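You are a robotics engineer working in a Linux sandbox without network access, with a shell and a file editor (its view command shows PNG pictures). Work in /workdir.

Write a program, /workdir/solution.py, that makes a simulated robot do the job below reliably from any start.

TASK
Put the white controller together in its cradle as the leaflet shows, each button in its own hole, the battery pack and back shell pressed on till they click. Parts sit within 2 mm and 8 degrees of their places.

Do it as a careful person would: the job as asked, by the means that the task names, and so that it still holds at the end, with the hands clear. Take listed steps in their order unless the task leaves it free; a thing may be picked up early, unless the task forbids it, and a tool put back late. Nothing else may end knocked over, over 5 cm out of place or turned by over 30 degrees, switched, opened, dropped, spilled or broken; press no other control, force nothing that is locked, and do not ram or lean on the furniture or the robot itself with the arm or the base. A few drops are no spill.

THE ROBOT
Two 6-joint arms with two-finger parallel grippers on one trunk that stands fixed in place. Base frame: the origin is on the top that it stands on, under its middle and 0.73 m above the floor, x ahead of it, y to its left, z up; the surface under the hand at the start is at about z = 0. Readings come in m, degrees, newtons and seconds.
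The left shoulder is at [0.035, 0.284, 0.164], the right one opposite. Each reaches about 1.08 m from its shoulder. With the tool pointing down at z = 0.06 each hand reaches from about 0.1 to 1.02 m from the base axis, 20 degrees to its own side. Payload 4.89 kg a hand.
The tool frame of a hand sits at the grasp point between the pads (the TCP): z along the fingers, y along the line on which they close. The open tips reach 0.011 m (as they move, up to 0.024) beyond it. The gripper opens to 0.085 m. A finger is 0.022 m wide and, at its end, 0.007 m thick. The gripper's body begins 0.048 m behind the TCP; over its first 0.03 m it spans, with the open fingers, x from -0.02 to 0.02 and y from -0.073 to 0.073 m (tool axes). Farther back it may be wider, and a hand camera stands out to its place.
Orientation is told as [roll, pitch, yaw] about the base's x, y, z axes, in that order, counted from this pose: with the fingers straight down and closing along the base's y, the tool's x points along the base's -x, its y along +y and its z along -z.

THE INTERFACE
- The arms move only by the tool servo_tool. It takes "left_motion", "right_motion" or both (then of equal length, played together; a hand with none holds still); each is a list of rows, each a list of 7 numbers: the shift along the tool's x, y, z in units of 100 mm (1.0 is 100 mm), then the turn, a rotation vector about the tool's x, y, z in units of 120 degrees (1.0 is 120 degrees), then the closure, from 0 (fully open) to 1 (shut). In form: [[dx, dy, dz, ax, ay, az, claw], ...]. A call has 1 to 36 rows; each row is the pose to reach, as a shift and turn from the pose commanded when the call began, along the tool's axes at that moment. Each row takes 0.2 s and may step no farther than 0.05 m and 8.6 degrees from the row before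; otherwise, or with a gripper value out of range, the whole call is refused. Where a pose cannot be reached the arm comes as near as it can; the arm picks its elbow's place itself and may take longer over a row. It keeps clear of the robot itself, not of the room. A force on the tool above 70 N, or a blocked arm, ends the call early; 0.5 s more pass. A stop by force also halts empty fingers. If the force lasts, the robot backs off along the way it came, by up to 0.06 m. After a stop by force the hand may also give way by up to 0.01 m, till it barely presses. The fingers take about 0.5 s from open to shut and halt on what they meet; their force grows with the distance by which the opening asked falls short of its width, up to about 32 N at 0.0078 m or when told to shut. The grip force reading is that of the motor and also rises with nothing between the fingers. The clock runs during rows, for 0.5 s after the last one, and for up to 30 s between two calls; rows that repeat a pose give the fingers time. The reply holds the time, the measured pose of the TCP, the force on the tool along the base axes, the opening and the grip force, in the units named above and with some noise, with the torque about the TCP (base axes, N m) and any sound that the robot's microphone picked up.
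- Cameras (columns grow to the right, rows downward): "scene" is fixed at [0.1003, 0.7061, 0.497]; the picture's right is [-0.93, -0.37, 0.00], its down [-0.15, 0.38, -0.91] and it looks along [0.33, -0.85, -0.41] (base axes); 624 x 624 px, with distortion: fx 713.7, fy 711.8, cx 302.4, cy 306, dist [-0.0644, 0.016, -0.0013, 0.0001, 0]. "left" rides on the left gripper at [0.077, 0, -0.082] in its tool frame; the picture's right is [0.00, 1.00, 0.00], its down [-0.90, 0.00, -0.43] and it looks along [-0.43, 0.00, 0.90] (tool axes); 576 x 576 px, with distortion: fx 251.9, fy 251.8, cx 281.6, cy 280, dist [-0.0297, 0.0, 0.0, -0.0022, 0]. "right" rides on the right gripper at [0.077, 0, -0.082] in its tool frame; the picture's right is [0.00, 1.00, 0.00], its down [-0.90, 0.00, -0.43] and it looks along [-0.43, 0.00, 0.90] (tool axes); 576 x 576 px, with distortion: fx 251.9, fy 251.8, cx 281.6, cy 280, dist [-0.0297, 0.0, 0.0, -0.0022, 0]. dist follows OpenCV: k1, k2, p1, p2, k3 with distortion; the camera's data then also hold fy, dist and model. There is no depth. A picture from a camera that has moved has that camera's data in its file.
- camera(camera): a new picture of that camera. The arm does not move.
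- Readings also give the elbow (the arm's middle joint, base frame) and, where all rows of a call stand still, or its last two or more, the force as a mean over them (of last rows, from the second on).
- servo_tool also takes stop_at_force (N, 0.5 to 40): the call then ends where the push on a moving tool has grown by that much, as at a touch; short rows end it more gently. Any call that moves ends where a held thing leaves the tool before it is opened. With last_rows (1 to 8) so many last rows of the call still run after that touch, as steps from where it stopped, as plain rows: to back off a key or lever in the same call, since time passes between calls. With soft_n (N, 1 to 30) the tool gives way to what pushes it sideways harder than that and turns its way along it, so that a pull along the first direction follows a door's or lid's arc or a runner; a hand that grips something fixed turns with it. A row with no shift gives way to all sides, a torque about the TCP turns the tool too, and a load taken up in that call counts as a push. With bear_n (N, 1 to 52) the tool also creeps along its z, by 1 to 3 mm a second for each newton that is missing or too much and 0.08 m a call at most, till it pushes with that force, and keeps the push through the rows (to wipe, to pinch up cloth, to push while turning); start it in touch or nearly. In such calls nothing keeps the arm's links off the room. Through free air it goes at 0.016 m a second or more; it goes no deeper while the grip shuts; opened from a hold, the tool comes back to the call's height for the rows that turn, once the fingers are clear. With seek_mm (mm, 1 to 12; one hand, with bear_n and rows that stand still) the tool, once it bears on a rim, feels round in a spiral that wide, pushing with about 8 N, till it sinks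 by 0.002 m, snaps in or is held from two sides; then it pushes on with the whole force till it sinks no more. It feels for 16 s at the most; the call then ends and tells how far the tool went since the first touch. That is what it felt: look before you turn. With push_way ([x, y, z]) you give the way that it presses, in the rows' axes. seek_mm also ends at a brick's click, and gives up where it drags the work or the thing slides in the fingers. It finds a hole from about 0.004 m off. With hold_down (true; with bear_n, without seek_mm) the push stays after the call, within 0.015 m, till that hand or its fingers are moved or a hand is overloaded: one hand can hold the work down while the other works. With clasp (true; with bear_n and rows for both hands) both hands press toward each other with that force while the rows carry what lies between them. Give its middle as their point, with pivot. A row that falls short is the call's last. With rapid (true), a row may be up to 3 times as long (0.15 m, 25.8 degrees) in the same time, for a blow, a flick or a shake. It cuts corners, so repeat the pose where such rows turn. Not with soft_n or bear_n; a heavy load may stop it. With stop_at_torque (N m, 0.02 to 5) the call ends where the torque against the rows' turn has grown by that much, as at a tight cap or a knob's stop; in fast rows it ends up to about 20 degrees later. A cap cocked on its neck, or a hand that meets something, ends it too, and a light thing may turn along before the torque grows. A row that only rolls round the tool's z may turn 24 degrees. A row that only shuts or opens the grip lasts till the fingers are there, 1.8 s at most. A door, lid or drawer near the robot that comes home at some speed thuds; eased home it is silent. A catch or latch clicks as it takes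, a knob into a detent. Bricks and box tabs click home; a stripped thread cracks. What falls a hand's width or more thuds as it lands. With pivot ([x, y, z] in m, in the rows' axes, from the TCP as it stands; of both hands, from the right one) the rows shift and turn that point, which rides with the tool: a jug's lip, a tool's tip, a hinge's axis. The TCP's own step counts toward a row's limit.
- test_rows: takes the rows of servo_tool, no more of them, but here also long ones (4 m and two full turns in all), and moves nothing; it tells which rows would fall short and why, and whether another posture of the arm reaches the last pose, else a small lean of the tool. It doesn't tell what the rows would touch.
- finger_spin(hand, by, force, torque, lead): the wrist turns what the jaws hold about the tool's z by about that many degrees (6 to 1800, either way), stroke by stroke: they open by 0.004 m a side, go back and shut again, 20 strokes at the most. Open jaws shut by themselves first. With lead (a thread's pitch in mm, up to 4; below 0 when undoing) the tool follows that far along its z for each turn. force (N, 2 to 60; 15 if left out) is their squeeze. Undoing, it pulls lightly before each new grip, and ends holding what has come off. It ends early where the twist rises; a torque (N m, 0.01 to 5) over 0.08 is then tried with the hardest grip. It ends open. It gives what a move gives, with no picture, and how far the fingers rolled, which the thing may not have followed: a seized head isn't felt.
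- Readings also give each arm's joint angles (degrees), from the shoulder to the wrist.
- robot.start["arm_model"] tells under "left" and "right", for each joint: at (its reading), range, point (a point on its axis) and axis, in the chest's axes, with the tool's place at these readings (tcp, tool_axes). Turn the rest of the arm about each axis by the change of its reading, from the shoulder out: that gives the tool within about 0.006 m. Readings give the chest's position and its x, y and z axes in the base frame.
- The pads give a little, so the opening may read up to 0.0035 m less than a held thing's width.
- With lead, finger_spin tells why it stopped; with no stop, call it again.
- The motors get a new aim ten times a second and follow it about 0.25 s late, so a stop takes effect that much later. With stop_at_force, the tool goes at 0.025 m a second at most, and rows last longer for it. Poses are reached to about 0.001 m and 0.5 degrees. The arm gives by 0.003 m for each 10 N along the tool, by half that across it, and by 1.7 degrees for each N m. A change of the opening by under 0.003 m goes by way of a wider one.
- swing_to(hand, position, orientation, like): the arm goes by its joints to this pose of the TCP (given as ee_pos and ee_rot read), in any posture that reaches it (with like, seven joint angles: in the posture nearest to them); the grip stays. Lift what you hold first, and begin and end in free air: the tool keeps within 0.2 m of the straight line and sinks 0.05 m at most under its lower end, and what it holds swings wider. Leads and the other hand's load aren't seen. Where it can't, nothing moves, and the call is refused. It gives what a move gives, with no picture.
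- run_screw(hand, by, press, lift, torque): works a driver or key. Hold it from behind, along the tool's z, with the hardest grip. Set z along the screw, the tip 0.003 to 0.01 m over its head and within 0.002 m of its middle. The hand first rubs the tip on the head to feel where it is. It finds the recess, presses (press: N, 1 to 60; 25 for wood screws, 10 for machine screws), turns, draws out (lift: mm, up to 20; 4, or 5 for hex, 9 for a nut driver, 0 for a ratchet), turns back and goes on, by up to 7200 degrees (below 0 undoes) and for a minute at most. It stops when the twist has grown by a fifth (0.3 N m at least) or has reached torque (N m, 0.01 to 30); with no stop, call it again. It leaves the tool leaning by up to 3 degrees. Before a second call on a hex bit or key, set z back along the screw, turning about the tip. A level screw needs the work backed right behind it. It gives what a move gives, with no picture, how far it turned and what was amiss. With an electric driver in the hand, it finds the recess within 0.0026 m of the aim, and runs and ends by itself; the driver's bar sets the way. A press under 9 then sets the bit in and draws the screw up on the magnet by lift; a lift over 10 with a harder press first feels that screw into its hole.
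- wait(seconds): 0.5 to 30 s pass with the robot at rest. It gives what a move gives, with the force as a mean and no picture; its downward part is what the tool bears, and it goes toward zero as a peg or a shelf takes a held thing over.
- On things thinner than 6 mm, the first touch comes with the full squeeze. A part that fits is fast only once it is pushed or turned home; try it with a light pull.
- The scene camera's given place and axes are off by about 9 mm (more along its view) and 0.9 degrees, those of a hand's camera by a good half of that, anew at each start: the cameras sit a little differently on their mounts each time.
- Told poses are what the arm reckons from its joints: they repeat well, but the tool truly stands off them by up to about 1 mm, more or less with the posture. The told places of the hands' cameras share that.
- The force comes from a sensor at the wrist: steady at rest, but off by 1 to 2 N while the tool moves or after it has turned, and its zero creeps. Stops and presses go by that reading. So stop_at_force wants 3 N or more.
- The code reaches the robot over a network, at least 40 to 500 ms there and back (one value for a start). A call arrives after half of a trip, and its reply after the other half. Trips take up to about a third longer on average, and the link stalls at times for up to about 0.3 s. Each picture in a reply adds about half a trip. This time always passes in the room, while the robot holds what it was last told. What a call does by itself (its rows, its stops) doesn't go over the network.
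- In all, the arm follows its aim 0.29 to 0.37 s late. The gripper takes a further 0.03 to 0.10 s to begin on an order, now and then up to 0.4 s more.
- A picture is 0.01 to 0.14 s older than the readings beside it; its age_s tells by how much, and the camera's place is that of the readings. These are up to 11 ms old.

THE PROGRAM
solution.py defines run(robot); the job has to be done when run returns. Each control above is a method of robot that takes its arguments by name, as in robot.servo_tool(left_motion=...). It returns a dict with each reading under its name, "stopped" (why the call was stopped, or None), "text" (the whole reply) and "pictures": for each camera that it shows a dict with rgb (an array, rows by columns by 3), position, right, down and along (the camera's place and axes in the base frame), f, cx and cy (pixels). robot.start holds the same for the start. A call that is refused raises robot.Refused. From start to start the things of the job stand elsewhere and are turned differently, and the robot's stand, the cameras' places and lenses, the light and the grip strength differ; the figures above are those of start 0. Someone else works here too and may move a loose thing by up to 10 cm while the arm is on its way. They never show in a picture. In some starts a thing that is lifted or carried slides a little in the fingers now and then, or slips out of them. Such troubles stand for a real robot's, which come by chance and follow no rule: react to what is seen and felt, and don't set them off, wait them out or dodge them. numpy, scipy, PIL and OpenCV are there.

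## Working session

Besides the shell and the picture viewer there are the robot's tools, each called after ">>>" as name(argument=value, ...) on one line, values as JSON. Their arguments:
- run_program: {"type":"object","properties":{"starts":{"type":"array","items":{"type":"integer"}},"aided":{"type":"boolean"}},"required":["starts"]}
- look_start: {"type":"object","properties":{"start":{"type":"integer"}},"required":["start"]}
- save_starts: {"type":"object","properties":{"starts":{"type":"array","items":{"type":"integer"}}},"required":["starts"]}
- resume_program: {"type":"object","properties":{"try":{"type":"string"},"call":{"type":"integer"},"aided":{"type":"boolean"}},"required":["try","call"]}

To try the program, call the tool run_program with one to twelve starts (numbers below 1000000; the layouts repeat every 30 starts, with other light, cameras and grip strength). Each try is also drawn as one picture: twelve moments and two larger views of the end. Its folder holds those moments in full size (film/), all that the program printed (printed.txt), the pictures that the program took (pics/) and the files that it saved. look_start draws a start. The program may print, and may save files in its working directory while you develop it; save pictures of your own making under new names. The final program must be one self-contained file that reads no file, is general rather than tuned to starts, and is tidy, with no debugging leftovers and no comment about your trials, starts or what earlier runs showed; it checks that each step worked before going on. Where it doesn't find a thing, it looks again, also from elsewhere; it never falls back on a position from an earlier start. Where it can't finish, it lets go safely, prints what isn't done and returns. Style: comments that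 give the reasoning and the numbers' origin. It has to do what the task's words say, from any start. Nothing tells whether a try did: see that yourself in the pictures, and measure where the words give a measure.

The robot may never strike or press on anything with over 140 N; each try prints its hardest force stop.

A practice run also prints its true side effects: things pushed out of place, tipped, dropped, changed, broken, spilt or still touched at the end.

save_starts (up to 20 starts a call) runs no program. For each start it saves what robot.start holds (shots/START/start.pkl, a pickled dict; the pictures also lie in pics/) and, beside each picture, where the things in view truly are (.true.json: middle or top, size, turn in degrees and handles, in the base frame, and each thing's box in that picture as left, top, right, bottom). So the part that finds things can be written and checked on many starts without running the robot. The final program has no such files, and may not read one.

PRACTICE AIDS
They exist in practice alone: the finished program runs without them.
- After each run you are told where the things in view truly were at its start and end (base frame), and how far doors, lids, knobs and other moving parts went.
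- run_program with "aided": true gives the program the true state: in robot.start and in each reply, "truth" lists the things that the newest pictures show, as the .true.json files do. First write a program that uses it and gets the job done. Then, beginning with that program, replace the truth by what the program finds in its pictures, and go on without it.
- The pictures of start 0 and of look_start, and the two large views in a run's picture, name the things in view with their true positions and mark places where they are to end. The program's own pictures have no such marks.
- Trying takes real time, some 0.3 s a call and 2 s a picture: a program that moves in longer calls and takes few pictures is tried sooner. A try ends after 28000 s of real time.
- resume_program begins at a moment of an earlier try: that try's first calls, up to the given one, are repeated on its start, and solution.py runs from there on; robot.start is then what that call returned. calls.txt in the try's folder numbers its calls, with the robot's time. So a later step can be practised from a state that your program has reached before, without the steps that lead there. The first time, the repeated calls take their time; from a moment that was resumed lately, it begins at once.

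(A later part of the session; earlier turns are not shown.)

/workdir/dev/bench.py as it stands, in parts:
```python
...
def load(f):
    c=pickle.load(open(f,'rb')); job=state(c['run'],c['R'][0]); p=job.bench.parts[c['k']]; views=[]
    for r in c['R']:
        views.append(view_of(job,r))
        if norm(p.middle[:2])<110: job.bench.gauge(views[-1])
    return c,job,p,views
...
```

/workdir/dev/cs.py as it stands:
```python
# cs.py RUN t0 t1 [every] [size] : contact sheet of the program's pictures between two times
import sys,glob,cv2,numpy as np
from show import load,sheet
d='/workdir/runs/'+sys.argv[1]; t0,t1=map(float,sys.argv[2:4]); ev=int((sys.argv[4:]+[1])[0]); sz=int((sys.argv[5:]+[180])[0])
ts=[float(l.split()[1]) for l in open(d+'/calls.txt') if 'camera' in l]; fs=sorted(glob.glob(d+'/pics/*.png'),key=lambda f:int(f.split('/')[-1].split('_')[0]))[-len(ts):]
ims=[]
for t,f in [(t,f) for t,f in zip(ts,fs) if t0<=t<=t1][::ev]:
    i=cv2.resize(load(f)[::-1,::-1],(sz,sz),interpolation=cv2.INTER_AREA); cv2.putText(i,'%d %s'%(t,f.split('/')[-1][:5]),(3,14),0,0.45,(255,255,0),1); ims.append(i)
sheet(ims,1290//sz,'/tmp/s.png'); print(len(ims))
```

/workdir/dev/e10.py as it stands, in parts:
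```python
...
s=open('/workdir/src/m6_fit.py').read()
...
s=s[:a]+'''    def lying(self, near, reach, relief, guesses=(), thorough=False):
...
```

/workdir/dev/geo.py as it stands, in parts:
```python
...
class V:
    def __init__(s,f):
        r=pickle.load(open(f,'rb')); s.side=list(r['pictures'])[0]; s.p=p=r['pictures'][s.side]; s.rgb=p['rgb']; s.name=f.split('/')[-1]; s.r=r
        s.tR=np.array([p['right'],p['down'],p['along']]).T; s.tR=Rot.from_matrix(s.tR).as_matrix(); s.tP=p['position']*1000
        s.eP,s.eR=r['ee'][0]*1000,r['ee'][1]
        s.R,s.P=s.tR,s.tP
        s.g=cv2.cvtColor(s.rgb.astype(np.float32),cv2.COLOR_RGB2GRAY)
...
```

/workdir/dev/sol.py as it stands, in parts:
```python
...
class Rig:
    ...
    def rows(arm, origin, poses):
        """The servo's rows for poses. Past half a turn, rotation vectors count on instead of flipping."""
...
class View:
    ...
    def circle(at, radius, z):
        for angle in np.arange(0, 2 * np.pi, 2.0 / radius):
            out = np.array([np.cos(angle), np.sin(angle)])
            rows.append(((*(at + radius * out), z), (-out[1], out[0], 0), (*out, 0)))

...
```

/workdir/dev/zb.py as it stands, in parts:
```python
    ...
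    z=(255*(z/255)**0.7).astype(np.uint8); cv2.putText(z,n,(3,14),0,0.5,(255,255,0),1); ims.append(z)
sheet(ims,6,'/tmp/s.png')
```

```bash
cd /workdir/dev && cat > inner.py <<'EOF'
# inner.py RUN:x,y ... : top views of the shell in the last looks before the circuit board and before the back shell
import sys,glob,json,cv2,numpy as np
S=2.6; ys,xs=np.meshgrid(np.arange(84,-84,-1/S),np.arange(62,-78,-1/S)); rows=[]
marks=[(11,59),(-2,46),(11,33),(24,46),(-12,20),(-12,-20),(11,-46),(44.6,48),(44.6,-48),(-47,56),(-47,-56)]
for arg in sys.argv[1:]:
    run,xy=arg.split(':'); c=np.array([*map(float,xy.split(',')),0])+(13.5,0,0); got=[]
    for f in sorted(glob.glob(f'/workdir/runs/{run}/pics/*.json'),key=lambda f:int(f.split('/')[-1].split('_')[0])):
        j=json.load(open(f)); e=np.array(j['position'])*1000; v=e-c-(-10,0,40); d=np.linalg.norm(v)
        if not(140<d<225 and v[2]/d>0.77): continue
        R=np.array([j['right'],j['down'],j['along']]); P=(np.stack([xs,ys,0*xs+44.5],-1)+c-e)@R.T
        u=P[...,:2]/P[...,2:]; u=u*(1+j['dist'][0]*(u**2).sum(-1,keepdims=True))*(j['f'],j['fy'])+(j['cx'],j['cy'])
        if u.min()<0 or u.max()>575: continue
        im=cv2.remap(cv2.imread(f[:-4]+'png'),u.astype('f4'),None,cv2.INTER_CUBIC); h=cv2.cvtColor(im,cv2.COLOR_BGR2HSV)
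        pcb=(abs(xs-5)<24)&(abs(ys)<62); bat=(abs(xs)<12)&(abs(ys)<14)
        g=((h[...,0]>50)&(h[...,0]<85)&(h[...,1]>90))[pcb].mean(); y=((h[...,0]>18)&(h[...,0]<38)&(h[...,1]>110))[bat].mean()
        got.append((f.split('/')[-1][:5],g,y,im,((h[...,0]>95)&(h[...,0]<125)&(h[...,1]>70))[(abs(xs-44.6)<4)&(abs(abs(ys)-48)<13)].mean()))
    k=next(i for i,q in enumerate(got) if q[1]>0.4 and any(p[4]>0.5 for p in got[:i]))
    a=[q for q in got[:k] if q[1]<0.1 and q[4]>0.5][-2:]; b=[q for q in got if q[1]>0.3 and q[2]>0.5][-1:]; row=[]
    for q in a+b:
        im=q[3].copy(); cv2.putText(im,run[4:]+' '+q[0],(3,14),0,0.5,(0,255,255),1)
        for x,y in marks if q[1]<0.1 else [(-1,0)]: cv2.circle(im,(round((84-y)*S),round((62-x)*S)),2,(0,0,255),-1)
        row.append(im)
    rows.append(np.hstack(row+[0*row[0]]*(3-len(row))))
cv2.imwrite('/tmp/s.png',np.vstack(rows))
EOF
python3 inner.py 038_start114:317,-15 038_start115:266,85 038_start116:316,-115 038_start117:267,-15 038_start118:266,-65
```

```text
(no output)
```

View /tmp/s.png

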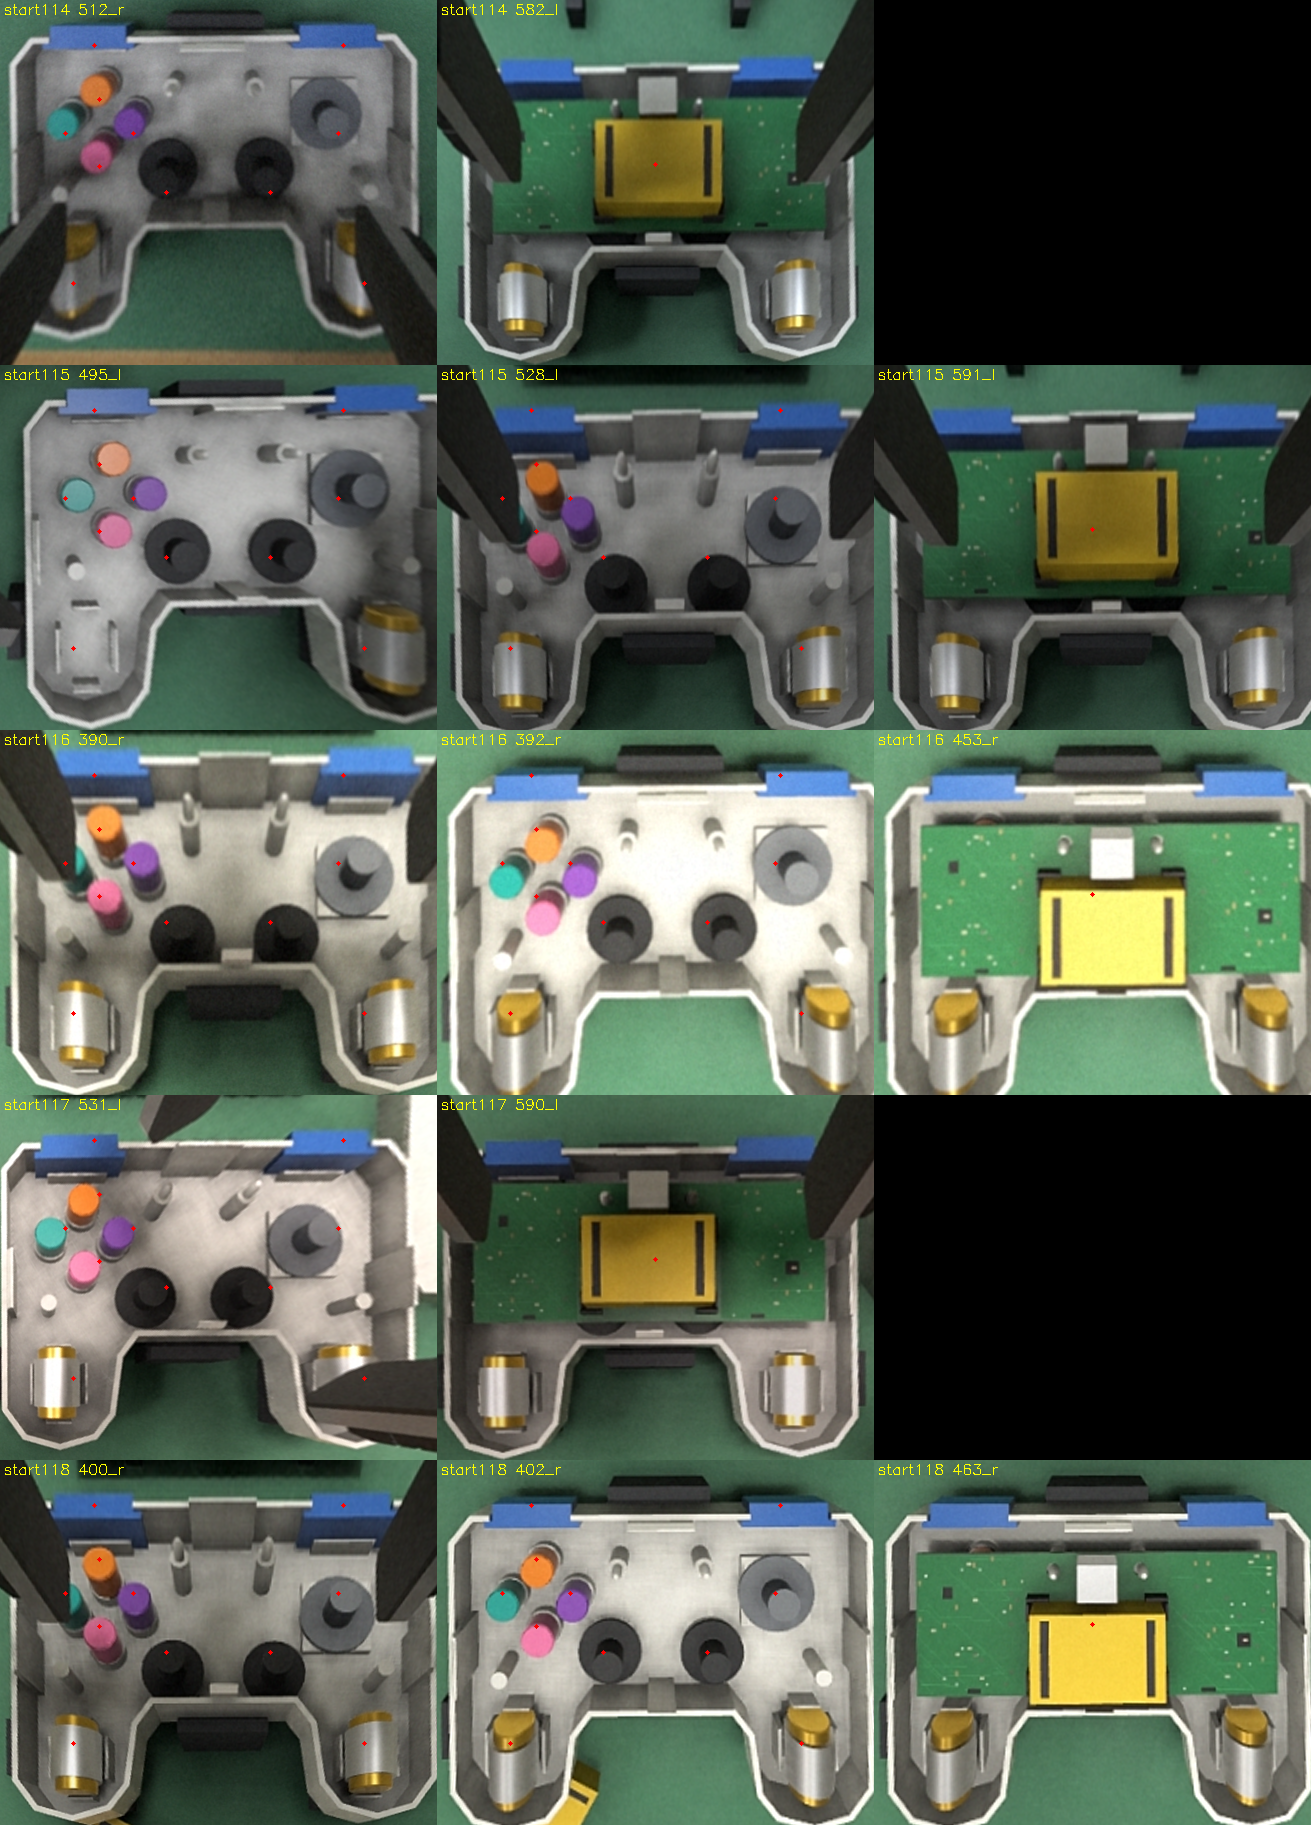

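>>> run_program(starts=[119,120,121,122,123])

```text
start 119: the program ran to its end; ended at 1107 s after 721 calls; force stops 0; side effects: none; picture: runs/039_start119/film.png
truly, at the start (base frame, m): orange button middle [0.486, 0.171, 0.023], turned -2.0 degrees; teal button middle [0.182, 0.267, 0.009], turned -154.0 degrees; purple button middle [0.413, 0.097, 0.023], turned 60.0 degrees; pink button middle [0.25, -0.128, 0.023], turned -12.0 degrees; thumb stick middle [0.226, 0.18, 0.028], turned -173.0 degrees; thumb stick middle [0.328, 0.267, 0.028], turned 88.0 degrees; cross pad middle [0.196, -0.001, 0.009], turned 145.0 degrees; rumble motor middle [0.484, 0.224, 0.023], turned -15.0 degrees; rumble motor middle [0.239, 0.324, 0.009], turned 117.0 degrees; shoulder key middle [0.229, -0.091, 0.02], turned -166.0 degrees; shoulder key middle [0.26, 0.081, 0.02], turned 146.0 degrees; circuit board middle [0.447, -0.015, 0.029], turned -90.0 degrees; battery pack middle [0.199, -0.152, 0.013], turned 110.0 degrees; back shell middle [0.446, -0.236, 0.026], turned -95.0 degrees; controller leaflet middle [0.63, -0.079, 0.133], turned -89.0 degrees; front shell middle [0.317, -0.015, 0.041], turned -90.0 degrees
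truly, at the end (base frame, m): back shell middle [0.317, -0.015, 0.058], turned -90.0 degrees; front shell middle [0.317, -0.015, 0.041], turned -90.0 degrees; green work board middle [0.355, -0.015, 0.019], turned -90.0 degrees; controller leaflet middle [0.63, -0.079, 0.133], turned -89.0 degrees
Setback: the pink button is nowhere to be seen.
Setback: the pink button is nowhere to be seen.
Setback: the purple button is not where it was seen.
Setback: the purple button no longer lies as it did.
Setback: the purple button is not where it was seen.
Setback: the battery pack stopped 1.3 mm above its seat.
Setback: the battery pack stopped 1.4 mm above its seat.
The controller is put together.

start 120: the program ran to its end; ended at 949 s after 480 calls; force stops 0; side effects: none; picture: runs/039_start120/film.png
truly, at the start (base frame, m): orange button middle [0.357, 0.227, 0.009], turned 145.0 degrees; teal button middle [0.381, 0.17, 0.023], turned -12.0 degrees; purple button middle [0.298, 0.188, 0.023], turned 73.0 degrees; pink button middle [0.183, -0.077, 0.009], turned 27.0 degrees; thumb stick middle [0.199, 0.093, 0.011], turned -103.0 degrees; thumb stick middle [0.493, 0.13, 0.028], turned -139.0 degrees; cross pad middle [0.178, -0.006, 0.009], turned 103.0 degrees; rumble motor middle [0.337, 0.189, 0.023], turned 109.0 degrees; rumble motor middle [0.231, -0.19, 0.023], turned -35.0 degrees; shoulder key middle [0.3, -0.018, 0.02], turned -152.0 degrees; shoulder key middle [0.471, -0.255, 0.02], turned 116.0 degrees; circuit board middle [0.447, -0.115, 0.029], turned -90.0 degrees; battery pack middle [0.172, -0.201, 0.005], turned -5.0 degrees; back shell middle [0.388, -0.414, 0.026], turned -173.0 degrees; controller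 leaflet middle [0.618, -0.115, 0.133], turned -90.0 degrees
truly, at the end (base frame, m): back shell middle [0.317, -0.115, 0.058], turned -90.0 degrees; front shell middle [0.317, -0.115, 0.041], turned -90.0 degrees; green work board middle [0.355, -0.115, 0.019], turned -90.0 degrees; controller leaflet middle [0.618, -0.115, 0.133], turned -90.0 degrees
The controller is put together.

start 121: the program ran to its end; ended at 1247 s after 598 calls; force stops 0; side effects: none; picture: runs/039_start121/film.png
truly, at the start (base frame, m): orange button middle [0.147, -0.015, 0.006], turned 82.0 degrees; teal button middle [0.383, 0.071, 0.023], turned 180.0 degrees; purple button middle [0.292, 0.203, 0.023], turned 41.0 degrees; pink button middle [0.282, 0.319, 0.006], turned -88.0 degrees; thumb stick middle [0.22, 0.293, 0.028], turned 161.0 degrees; cross pad middle [0.362, 0.237, 0.023], turned 124.0 degrees; rumble motor middle [0.302, 0.14, 0.023], turned 12.0 degrees; rumble motor middle [0.411, 0.169, 0.023], turned 141.0 degrees; shoulder key middle [0.336, 0.091, 0.02], turned 89.0 degrees; shoulder key middle [0.146, -0.053, 0.006], turned 21.0 degrees; circuit board middle [0.397, -0.015, 0.029], turned -90.0 degrees; battery pack middle [0.224, -0.238, 0.019], turned 66.0 degrees; back shell middle [0.332, -0.22, 0.026], turned -90.0 degrees; controller leaflet middle [0.574, 0.078, 0.133], turned -88.0 degrees; green work board middle [0.305, -0.015, 0.019], turned -90.0 degrees; front shell middle [0.267, -0.015, 0.041], turned -90.0 degrees
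truly, at the end (base frame, m): shoulder key middle [0.324, 0.033, 0.039], turned -89.0 degrees; shoulder key middle [0.325, -0.063, 0.039], turned -90.0 degrees; back shell middle [0.266, -0.015, 0.058], turned -90.0 degrees; controller leaflet middle [0.574, 0.078, 0.133], turned -88.0 degrees; front shell middle [0.266, -0.015, 0.041], turned -90.0 degrees; green work board middle [0.305, -0.015, 0.019], turned -90.0 degrees
Setback: the thumb stick has left the fingers.
The controller is put together.

start 122: the program ran to its end; ended at 1039 s after 583 calls; force stops 0; side effects: none; picture: runs/039_start122/film.png
truly, at the start (base frame, m): orange button middle [0.201, 0.281, 0.009], turned 91.0 degrees; teal button middle [0.346, 0.316, 0.009], turned -41.0 degrees; purple button middle [0.325, 0.246, 0.023], turned -26.0 degrees; pink button middle [0.46, 0.225, 0.023], turned 88.0 degrees; thumb stick middle [0.176, 0.053, 0.014], turned 147.0 degrees; thumb stick middle [0.257, 0.4, 0.011], turned -170.0 degrees; cross pad middle [0.507, 0.148, 0.014], turned 79.0 degrees; rumble motor middle [0.353, 0.106, 0.023], turned 99.0 degrees; rumble motor middle [0.222, 0.219, 0.023], turned -166.0 degrees; shoulder key middle [0.231, -0.246, 0.02], turned 106.0 degrees; shoulder key middle [0.251, -0.018, 0.02], turned -32.0 degrees; circuit board middle [0.447, -0.015, 0.029], turned -90.0 degrees; battery pack middle [0.209, -0.132, 0.016], turned 105.0 degrees; back shell middle [0.455, -0.23, 0.026], turned -85.0 degrees; controller leaflet middle [0.633, -0.066, 0.133], turned -90.0 degrees; green work board middle [0.355, -0.015, 0.019], turned -90.0 degrees
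truly, at the end (base frame, m): shoulder key middle [0.375, -0.063, 0.039], turned -90.0 degrees; shoulder key middle [0.375, 0.033, 0.039], turned -90.0 degrees; back shell middle [0.317, -0.015, 0.058], turned -90.0 degrees; green work board middle [0.355, -0.015, 0.019], turned -90.0 degrees; front shell middle [0.317, -0.015, 0.041], turned -90.0 degrees; controller leaflet middle [0.633, -0.066, 0.133], turned -90.0 degrees
Setback: the thumb stick is not where it was seen.
Setback: the cross pad stopped 8.1 mm above its seat.
The controller is put together.

start 123: the program ran to its end; ended at 770 s after 431 calls; force stops 0; side effects: none; picture: runs/039_start123/film.png
truly, at the start (base frame, m): orange button middle [0.233, 0.176, 0.023], turned -117.0 degrees; teal button middle [0.375, 0.255, 0.023], turned 97.0 degrees; purple button middle [0.182, 0.186, 0.009], turned -28.0 degrees; pink button middle [0.24, 0.329, 0.009], turned 27.0 degrees; thumb stick middle [0.229, -0.097, 0.028], turned 21.0 degrees; thumb stick middle [0.315, 0.344, 0.014], turned -167.0 degrees; cross pad middle [0.488, 0.143, 0.023], turned 123.0 degrees; rumble motor middle [0.194, 0.14, 0.009], turned 113.0 degrees; rumble motor middle [0.483, 0.242, 0.023], turned 90.0 degrees; shoulder key middle [0.278, -0.366, 0.006], turned -113.0 degrees; circuit board middle [0.447, -0.015, 0.029], turned -90.0 degrees; battery pack middle [0.206, -0.174, 0.015], turned 46.0 degrees; back shell middle [0.411, -0.18, 0.026], turned -13.0 degrees; controller leaflet middle [0.628, -0.033, 0.133], turned -90.0 degrees; front shell middle [0.317, -0.015, 0.041], turned -90.0 degrees; green work board middle [0.355, -0.015, 0.019], turned -90.0 degrees
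truly, at the end (base frame, m): shoulder key middle [0.374, 0.034, 0.039], turned -90.0 degrees; shoulder key middle [0.375, -0.062, 0.039], turned -90.0 degrees; back shell middle [0.316, -0.014, 0.058], turned -90.0 degrees; front shell middle [0.316, -0.014, 0.041], turned -90.0 degrees; green work board middle [0.355, -0.015, 0.019], turned -90.0 degrees; controller leaflet middle [0.628, -0.033, 0.133], turned -90.0 degrees
The controller is put together.
```

```bash
cd /workdir/dev && sed -i "s/^        for x,y in marks.*$//" inner.py && python3 inner.py 039_start119:317,-15 039_start120:317,-115 039_start121:266,-15 039_start122:317,-15 039_start123:316,-14; cat ../runs/039_start119/printed.txt
```

```text
Setback: the pink button is nowhere to be seen.
Setback: the pink button is nowhere to be seen.
Setback: the purple button is not where it was seen.
Setback: the purple button no longer lies as it did.
Setback: the purple button is not where it was seen.
Setback: the battery pack stopped 1.3 mm above its seat.
Setback: the battery pack stopped 1.4 mm above its seat.
The controller is put together.
```

View /tmp/s.png

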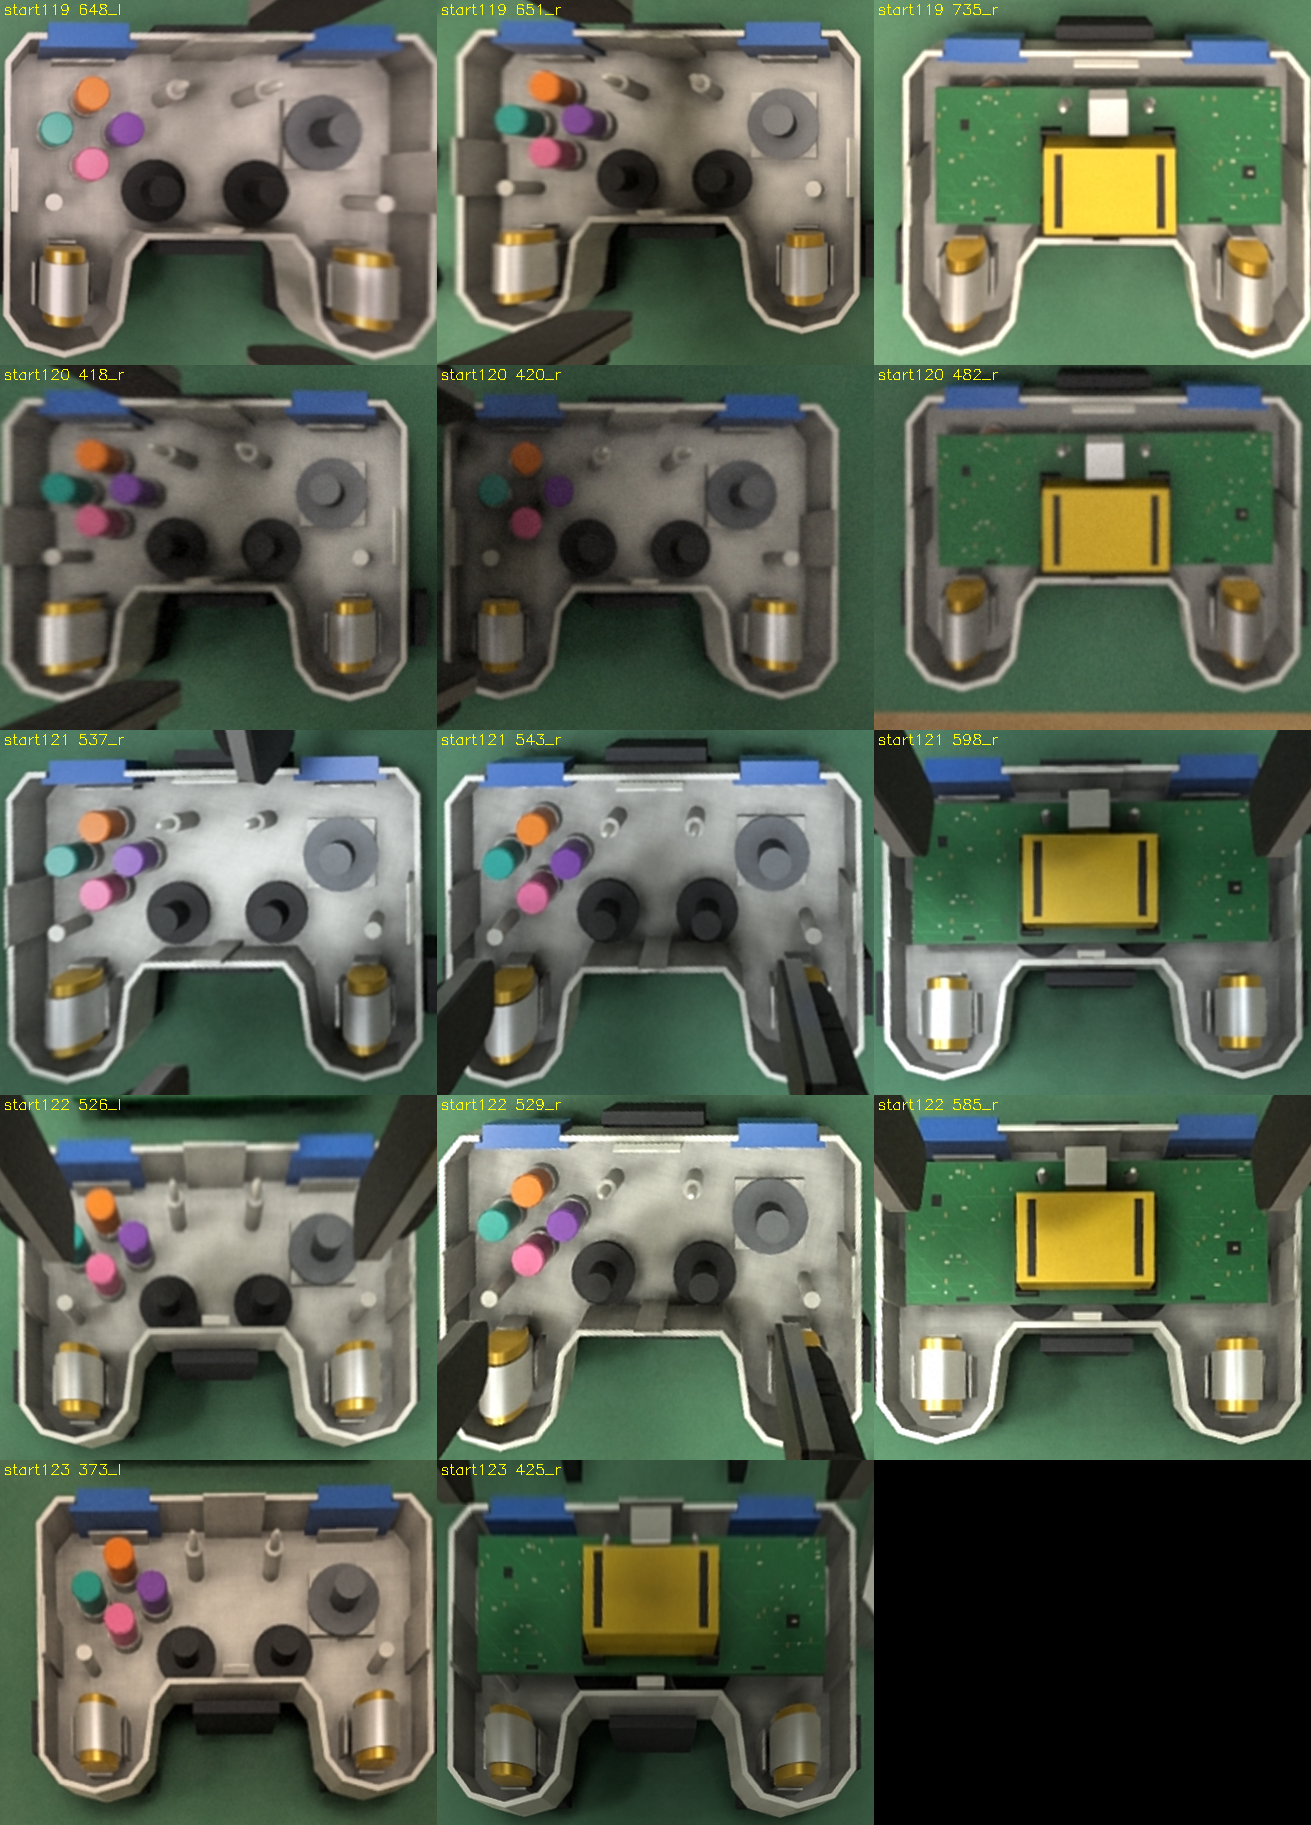

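View /workdir/runs/039_start119/film.png

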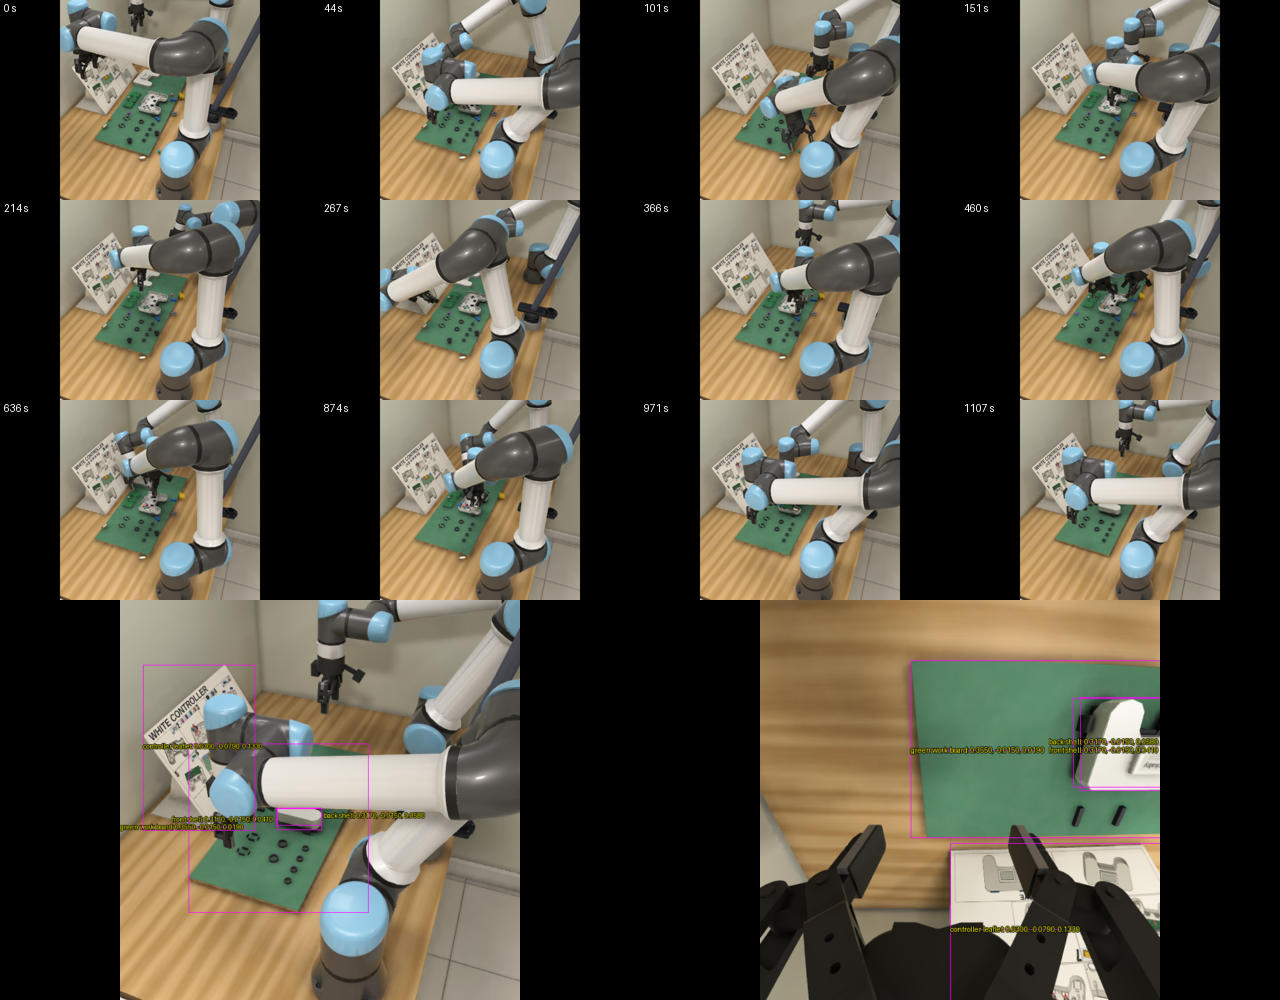

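```bash
cd /workdir && sed -n 1,135p src/m4_view.py; grep -n -A32 "^class Matcher" src/m6_fit.py; grep -n -A14 "def agreement" src/m6_fit.py; grep -n -A62 "^class Chart" src/m6_fit.py; grep -n -A16 "def white_of" src/m4_view.py
```

```text
# ---------------------------------------------------------------------- pictures

class View:
    """A hand camera's picture, and where the camera and both hands stood."""

    def __init__(self, arm, picture):
        self.arm = arm
        self.told = arm.told
        self.hands = [(each, each.told, each.hand) for each in (arm, arm.other)]
        self.rgb = np.asarray(picture["rgb"], np.float32)
        self.size = np.array(self.rgb.shape[1::-1])
        self.focal = np.array([picture["f"], picture.get("fy", picture["f"])])
        self.centre = np.array([picture["cx"], picture["cy"]])
        self.dist = np.array(picture.get("dist", np.zeros(5)), float)
        self.likenesses = {}
        self.backdrop = None
        self.reckon()

    def reckon(self):
        """Puts the camera where the arm's readings and the calibration say that it was."""
        self.pose = inv(self.arm.frame) @ self.told @ self.arm.mount

    def renewed(self):
        """The view, worked out anew after a calibration."""
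        self.reckon()
        self.likenesses.clear()
        for name in ("tones", "behind_hands"):
            vars(self).pop(name, None)
        return self

    @property
    def eye(self):
        return self.pose[:3, 3]

    def project(self, points):
        c = (points - self.eye) @ self.pose[:3, :3]
        xy = c[..., :2] / np.maximum(c[..., 2:], 1.0)
        xy = xy / np.maximum(1, norm(xy, axis=-1, keepdims=True) / 20)
        x, y = np.clip(xy[..., 0], -1.5, 1.5), np.clip(xy[..., 1], -1.5, 1.5)  # the lens model ends with the picture
        k1, k2, p1, p2, k3 = self.dist
        r2 = x * x + y * y
        skew = np.stack([2 * p1 * x * y + p2 * (r2 + 2 * x * x), p1 * (r2 + 2 * y * y) + 2 * p2 * x * y], -1)
        return (xy * (1 + r2 * (k1 + r2 * (k2 + r2 * k3)))[..., None] + skew) * self.focal + self.centre

    def rays(self, pixels):
        K = np.array([[self.focal[0], 0, self.centre[0]], [0, self.focal[1], self.centre[1]], [0, 0, 1]])
        xy = cv2.undistortPoints(np.asarray(pixels, float).reshape(-1, 1, 2), K, self.dist)[:, 0]
        return unit(np.c_[xy, np.ones(len(xy))] @ self.pose[:3, :3].T)

    def hand_screens(self, grow=1.5):
        return [(hand.in_sight, inv(arm.frame) @ told, grow) for arm, told, hand in self.hands]

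    def shows(self, points, screens=()):
        """Which points are in the picture and behind neither a hand nor a screen (solid, pose, grown by)."""
        pixels = self.project(points)
        seen = ((pixels > 4) & (pixels < self.size - 5)).all(1)
        for solid, T, grow in [*self.hand_screens(), *screens]:
            back = inv(T)
            eye, local = point_of(back, self.eye), placed(back, points)
            miss = norm(np.cross(unit(local - eye), solid.middle - eye), axis=1)
            near = seen & (miss < solid.radius + 2 * max(grow, 0))
            if near.any():
                seen[near] = ~solid.hides(eye, local[near], grow)
        return seen

    def cover(self, solid, T):
        """The pixels that a solid takes up."""
        mask = np.zeros(self.rgb.shape[:2], np.uint8)
        for piece in solid.pieces:
            corners = placed(T, piece)
            if self.depth(corners).max() > 5:
                outline = cv2.convexHull(np.rint(self.project(corners) * 16).astype(np.int32))
                cv2.fillConvexPoly(mask, outline, 1, shift=4)
        return mask

    def depth(self, points):
        return (points - self.eye) @ self.pose[:3, 2]

    @cached_property
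    def behind_hands(self):
        return grown(sum(self.cover(solid, T) for solid, T, _ in self.hand_screens()), 4)

    @cached_property
    def tones(self):
        """Hue, saturation and level, from logarithms, so that shade changes the level alone."""
        light = np.log(cv2.GaussianBlur(self.rgb, (0, 0), 0.8) / self.arm.white + 0.03).astype(np.float32)
        red, blue = light[..., 0] - light[..., 1], light[..., 2] - light[..., 1]
        return np.degrees(np.arctan2(blue, red)), np.hypot(red, blue), light.max(2)

    def likeness(self, colour):
        """From 0 to 1, how well each pixel lies within a colour's ranges."""
        if colour not in self.likenesses:
            hue, saturation, level = self.tones
            hues, saturations, levels = colour
            hue = (hue - np.mean(hues) + 180) % 360 - 180 + np.mean(hues)
            inside = [np.minimum(value - low, high - value) / soft for value, (low, high), soft
                      in ((hue, hues, 10), (saturation, saturations, 0.12), (level, levels, 0.4))]
            self.likenesses[colour] = (255 * np.clip(np.min(inside, 0) + 0.5, 0, 1)).astype(np.uint8)
        return self.likenesses[colour] / np.float32(255)

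    def slopes(self, points, normals):
        """Pixels along each normal for a mm that its point moves, in x, y and z."""
        moved = self.project(points[:, None] + 0.01 * np.eye(3)) - self.project(points)[:, None]
        return (moved * normals[:, None]).sum(-1) / 0.01

    def normals(self, points, along, towards):
        """Pixels of edge points, and the edges' normals in the picture, on the side given."""
        pixels = self.project(points)
        normals = unit((self.project(points + 0.05 * along) - pixels)[:, ::-1] * (1, -1))
        side = ((self.project(points + 0.05 * towards) - pixels) * normals).sum(1, keepdims=True)
        return pixels, np.where(side < 0, -normals, normals)


def grown(mask, pixels):
    return cv2.dilate(mask.astype(np.uint8), np.ones((2 * pixels + 1,) * 2, np.uint8)) > 0


def sample(image, pixels):
    pixels = np.asarray(pixels, np.float32)
    return cv2.remap(image, pixels[..., 0], pixels[..., 1], cv2.INTER_LINEAR, borderMode=cv2.BORDER_REPLICATE)


def steps_across(image, pixels, normals, reach):
    """The picture's change over 1.5 pixels at each half pixel along the normals, and those offsets."""
    offsets = np.arange(-reach - 1.25, reach + 1.3, 0.5)
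    profile = sample(image, pixels[:, None] + normals[:, None] * offsets[:, None])
    return profile[:, 3:] - profile[:, :-3], offsets[3:] - 0.75


def best_step(strength, offsets, reach, suits=1.0):
    """Where each row's strongest peak lies, near and suitable ones preferred, and how strong it is."""
    a, b, c = strength[:, :-2], strength[:, 1:-1], strength[:, 2:]
    peaks = np.where((b > a) & (b >= c), (strength * suits)[:, 1:-1], 0)
38:class Matcher:
39-    """Finds one kind of part in some views."""
40-
41-    # Shade and glints change brightness, so a change of colour counts for more.
42-    CONTRAST = np.array([[0.33, 0.33, 0.33], [1.2, -1.2, 0], [0.6, 0.6, -1.2]], np.float32)
43-
44-    def __init__(self, kind, views, screens=()):
45-        self.kind, self.solid, self.views, self.screens = kind, kind.solid, views, screens
46-        self.evidence = []  # from -1 (backdrop) to 1 (the part's colour); 0 where it may be either or is hidden
47-        for view in views:
48-            own, other = np.max([view.likeness(tone) for tone in kind.colours], 0), view.backdrop
49-            self.evidence.append((own - other + 0.2 * (1 - own) * (1 - other)) * ~view.behind_hands)
50-
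51-    def _edges(self, T, reach):
52-        """For the edge points of all views: how their pixels move with the pose, and the steps found across them."""
53-        rows = []
54-        for view, evidence in zip(self.views, self.evidence):
55-            points, pixels, normals, outline = seen_edges(view, self.solid, T, self.screens)
56-            if len(points):
57-                change, offsets = steps_across(view.rgb, pixels, normals, reach)
58-                inside, outside = (sample(evidence, pixels[:, None] + normals[:, None] * (offsets + side)[:, None])
59-                                   for side in (-2.5, 2.5))
60-                suits = np.where(outline[:, None], np.clip(0.3 + 0.45 * inside - 0.25 * outside, 0.05, 1), 0.5)
61-                strength = np.tanh(norm(change @ self.CONTRAST.T, axis=-1) / 40)
62-                moves = pixel_moves(view.slopes(points, normals), points - point_of(T, self.solid.middle))
63-                rows.append((moves, strength, suits, outline))
64-        return rows and (offsets, *(np.concatenate(column) for column in zip(*rows)))
65-
66-    def refine(self, T, reaches, stiffness=springs()):
67-        """Lays the part's edges on those in the pictures, searching so many pixels in each round."""
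68-        start, fit = T @ shift(*self.solid.middle), Fit(T)
69-        for reach in reaches:
70-            if not (edges := self._edges(T, reach)):
92:    def agreement(self, T):
93-        """From 0 to 1, how far the part's colours are there where this pose puts it."""
94-        points = placed(T, self.kind.skin[::3])
95-        pixels = [view.project(points)[view.shows(points, self.screens)].astype(int) for view in self.views]
96-        shares = [sum(view.likeness(tone)[p[:, 1], p[:, 0]].sum() for view, p in zip(self.views, pixels)) / share
97-                  for tone, share in self.kind.colours.items()]
98-        return np.minimum(1.0, np.divide(shares, 1 + sum(map(len, pixels)))).prod() ** (1 / len(shares))
99-
100-    def overlay(self, groups, near, reach):
101-        """For each group of orientations, poses near a place, in the order in which they cover the evidence."""
102-        cell, half = self.solid.radius / 16, 21
103-        size = half + int(1.8 * reach / cell) + 1
104-        steps = np.arange(-reach, reach + 0.01, min(cell, 3.0))
105-        grid = np.stack(np.meshgrid(steps, steps, steps), -1).reshape(-1, 3) + near
106-        patches, likely = [], 0
228:class Chart:
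229-    """Several views laid together on the bench, to spot colours in."""
230-
231-    CELL = 2.5
232-
233-    def __init__(self, views, relief):
234-        x, y = np.meshgrid(np.arange(-300, 340, self.CELL), np.arange(-540, 540, self.CELL), indexing="ij")
235-        self.points = np.stack([x, y, 0 * x], -1)
236-        self.points[..., 2] = np.minimum(relief.under(self.points, -4.0), RIM) + 9  # about a part's middle
237-        self.open = relief.under(self.points, -4.0) < 60
238-        self.views, self.pixels, self.weights = views, [], []
239-        for view in views:
240-            pixels = view.project(self.points).astype(np.float32)
241-            sight = view.eye - self.points
242-            clear = sample(np.pad(~view.behind_hands[1:-1, 1:-1], 1).astype(np.float32), pixels)
243-            self.pixels.append(pixels)
244-            self.weights.append(np.float32(clear * (250 * sight[..., 2] / (sight ** 2).sum(-1)) ** 3))  # near and steep
245-
246-    def spots(self, kind, free, known):
247-        """Yields free places where a patch of the part's size and colours stands out, other than at the known poses."""
248-        fresh = [~grown(sum((view.cover(kind.solid, T) for T in known), view.behind_hands), 2) for view in self.views]
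249-        size = (np.prod(np.ptp(kind.solid.corners, axis=0)[:2])) ** 0.5 / self.CELL
250-        strength = 1.0
251-        for tone, share in kind.colours.items():
252-            telling = tone is not STEEL  # steel looks like the shell, so it need not stand out
253-            seen = sum(w * sample(view.likeness(tone) * (1 - telling * view.backdrop) * mask, pixels)
254-                       for view, pixels, w, mask in zip(self.views, self.pixels, self.weights, fresh))
255-            seen /= sum(self.weights) + 0.02
256-            patch, around = (cv2.GaussianBlur(seen, (0, 0), factor * size) for factor in (0.3, 0.9))
257-            strength = np.minimum(strength, (patch - 1.2 * telling * around) / share)
258-        strength = strength * self.open * free
259-        while strength.max() > 0.06:
260-            cell = np.unravel_index(strength.argmax(), strength.shape)
261-            yield self.points[cell]
262-            strength[norm(self.points[..., :2] - self.points[cell][:2], axis=-1) < size * self.CELL] = 0
263-
264-    def best_views(self, place):
265-        cell = tuple(np.rint((place - self.points[0, 0])[:2] / self.CELL).astype(int))
266-        weights = np.array([weight[cell] for weight in self.weights])
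267-        return [self.views[k] for k in np.argsort(-weights)[:3] if weights[k] >= 0.02 * weights.max()]
281:def white_of(views):
282-    """The colour of the shell's well lit inside, in views that were gauged on it."""
283-    whites = []
284-    for view in views:
285-        pixels = view.rgb[(view.cover(SHELL_FLOOR, np.eye(4)) > 0) & ~view.behind_hands]
286-        if len(pixels) > 500:
287-            low, high = np.percentile(pixels[:, 1], (55, 85))
288-            whites.append(pixels[(pixels[:, 1] >= low) & (pixels[:, 1] <= high)].mean(0))
289-    return np.mean(whites or [views[0].arm.white], 0)
```

```bash
cd /workdir/dev && python3 cs.py 039_start119 300 400 1 210; cat > hue.py <<'EOF'
import sys,glob,json,cv2,numpy as np
run=sys.argv[1]; p=np.array(eval(sys.argv[2]),float); crops=[]
for f in sorted(glob.glob(f'/workdir/runs/{run}/pics/*.json'),key=lambda f:int(f.split('/')[-1].split('_')[0])):
    if 'scene' in f or int(f.split('/')[-1].split('_')[0])>int(sys.argv[3]): continue
    j=json.load(open(f)); e=np.array(j['position'])*1000; P=np.array([j['right'],j['down'],j['along']])@(p-e)
    u=P[:2]/P[2]; u=(u*(1+j['dist'][0]*(u**2).sum())*(j['f'],j['fy'])+(j['cx'],j['cy'])).astype(int)
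    if P[2]<0 or u.min()<30 or u.max()>545: continue
    c=cv2.resize(cv2.imread(f[:-4]+'png')[u[1]-30:u[1]+30,u[0]-30:u[0]+30],(140,140),interpolation=cv2.INTER_CUBIC); cv2.putText(c,f.split('/')[-1][:5],(2,12),0,0.4,(0,255,255),1); crops.append(c)
crops=crops[:18]; crops+=[0*crops[0]]*(-len(crops)%9)
cv2.imwrite('/tmp/h.png',np.vstack([np.hstack(crops[i:i+9]) for i in range(0,len(crops),9)]))
EOF
python3 hue.py 039_start119 "(250,-128,23)" 130
```

```text
36
```

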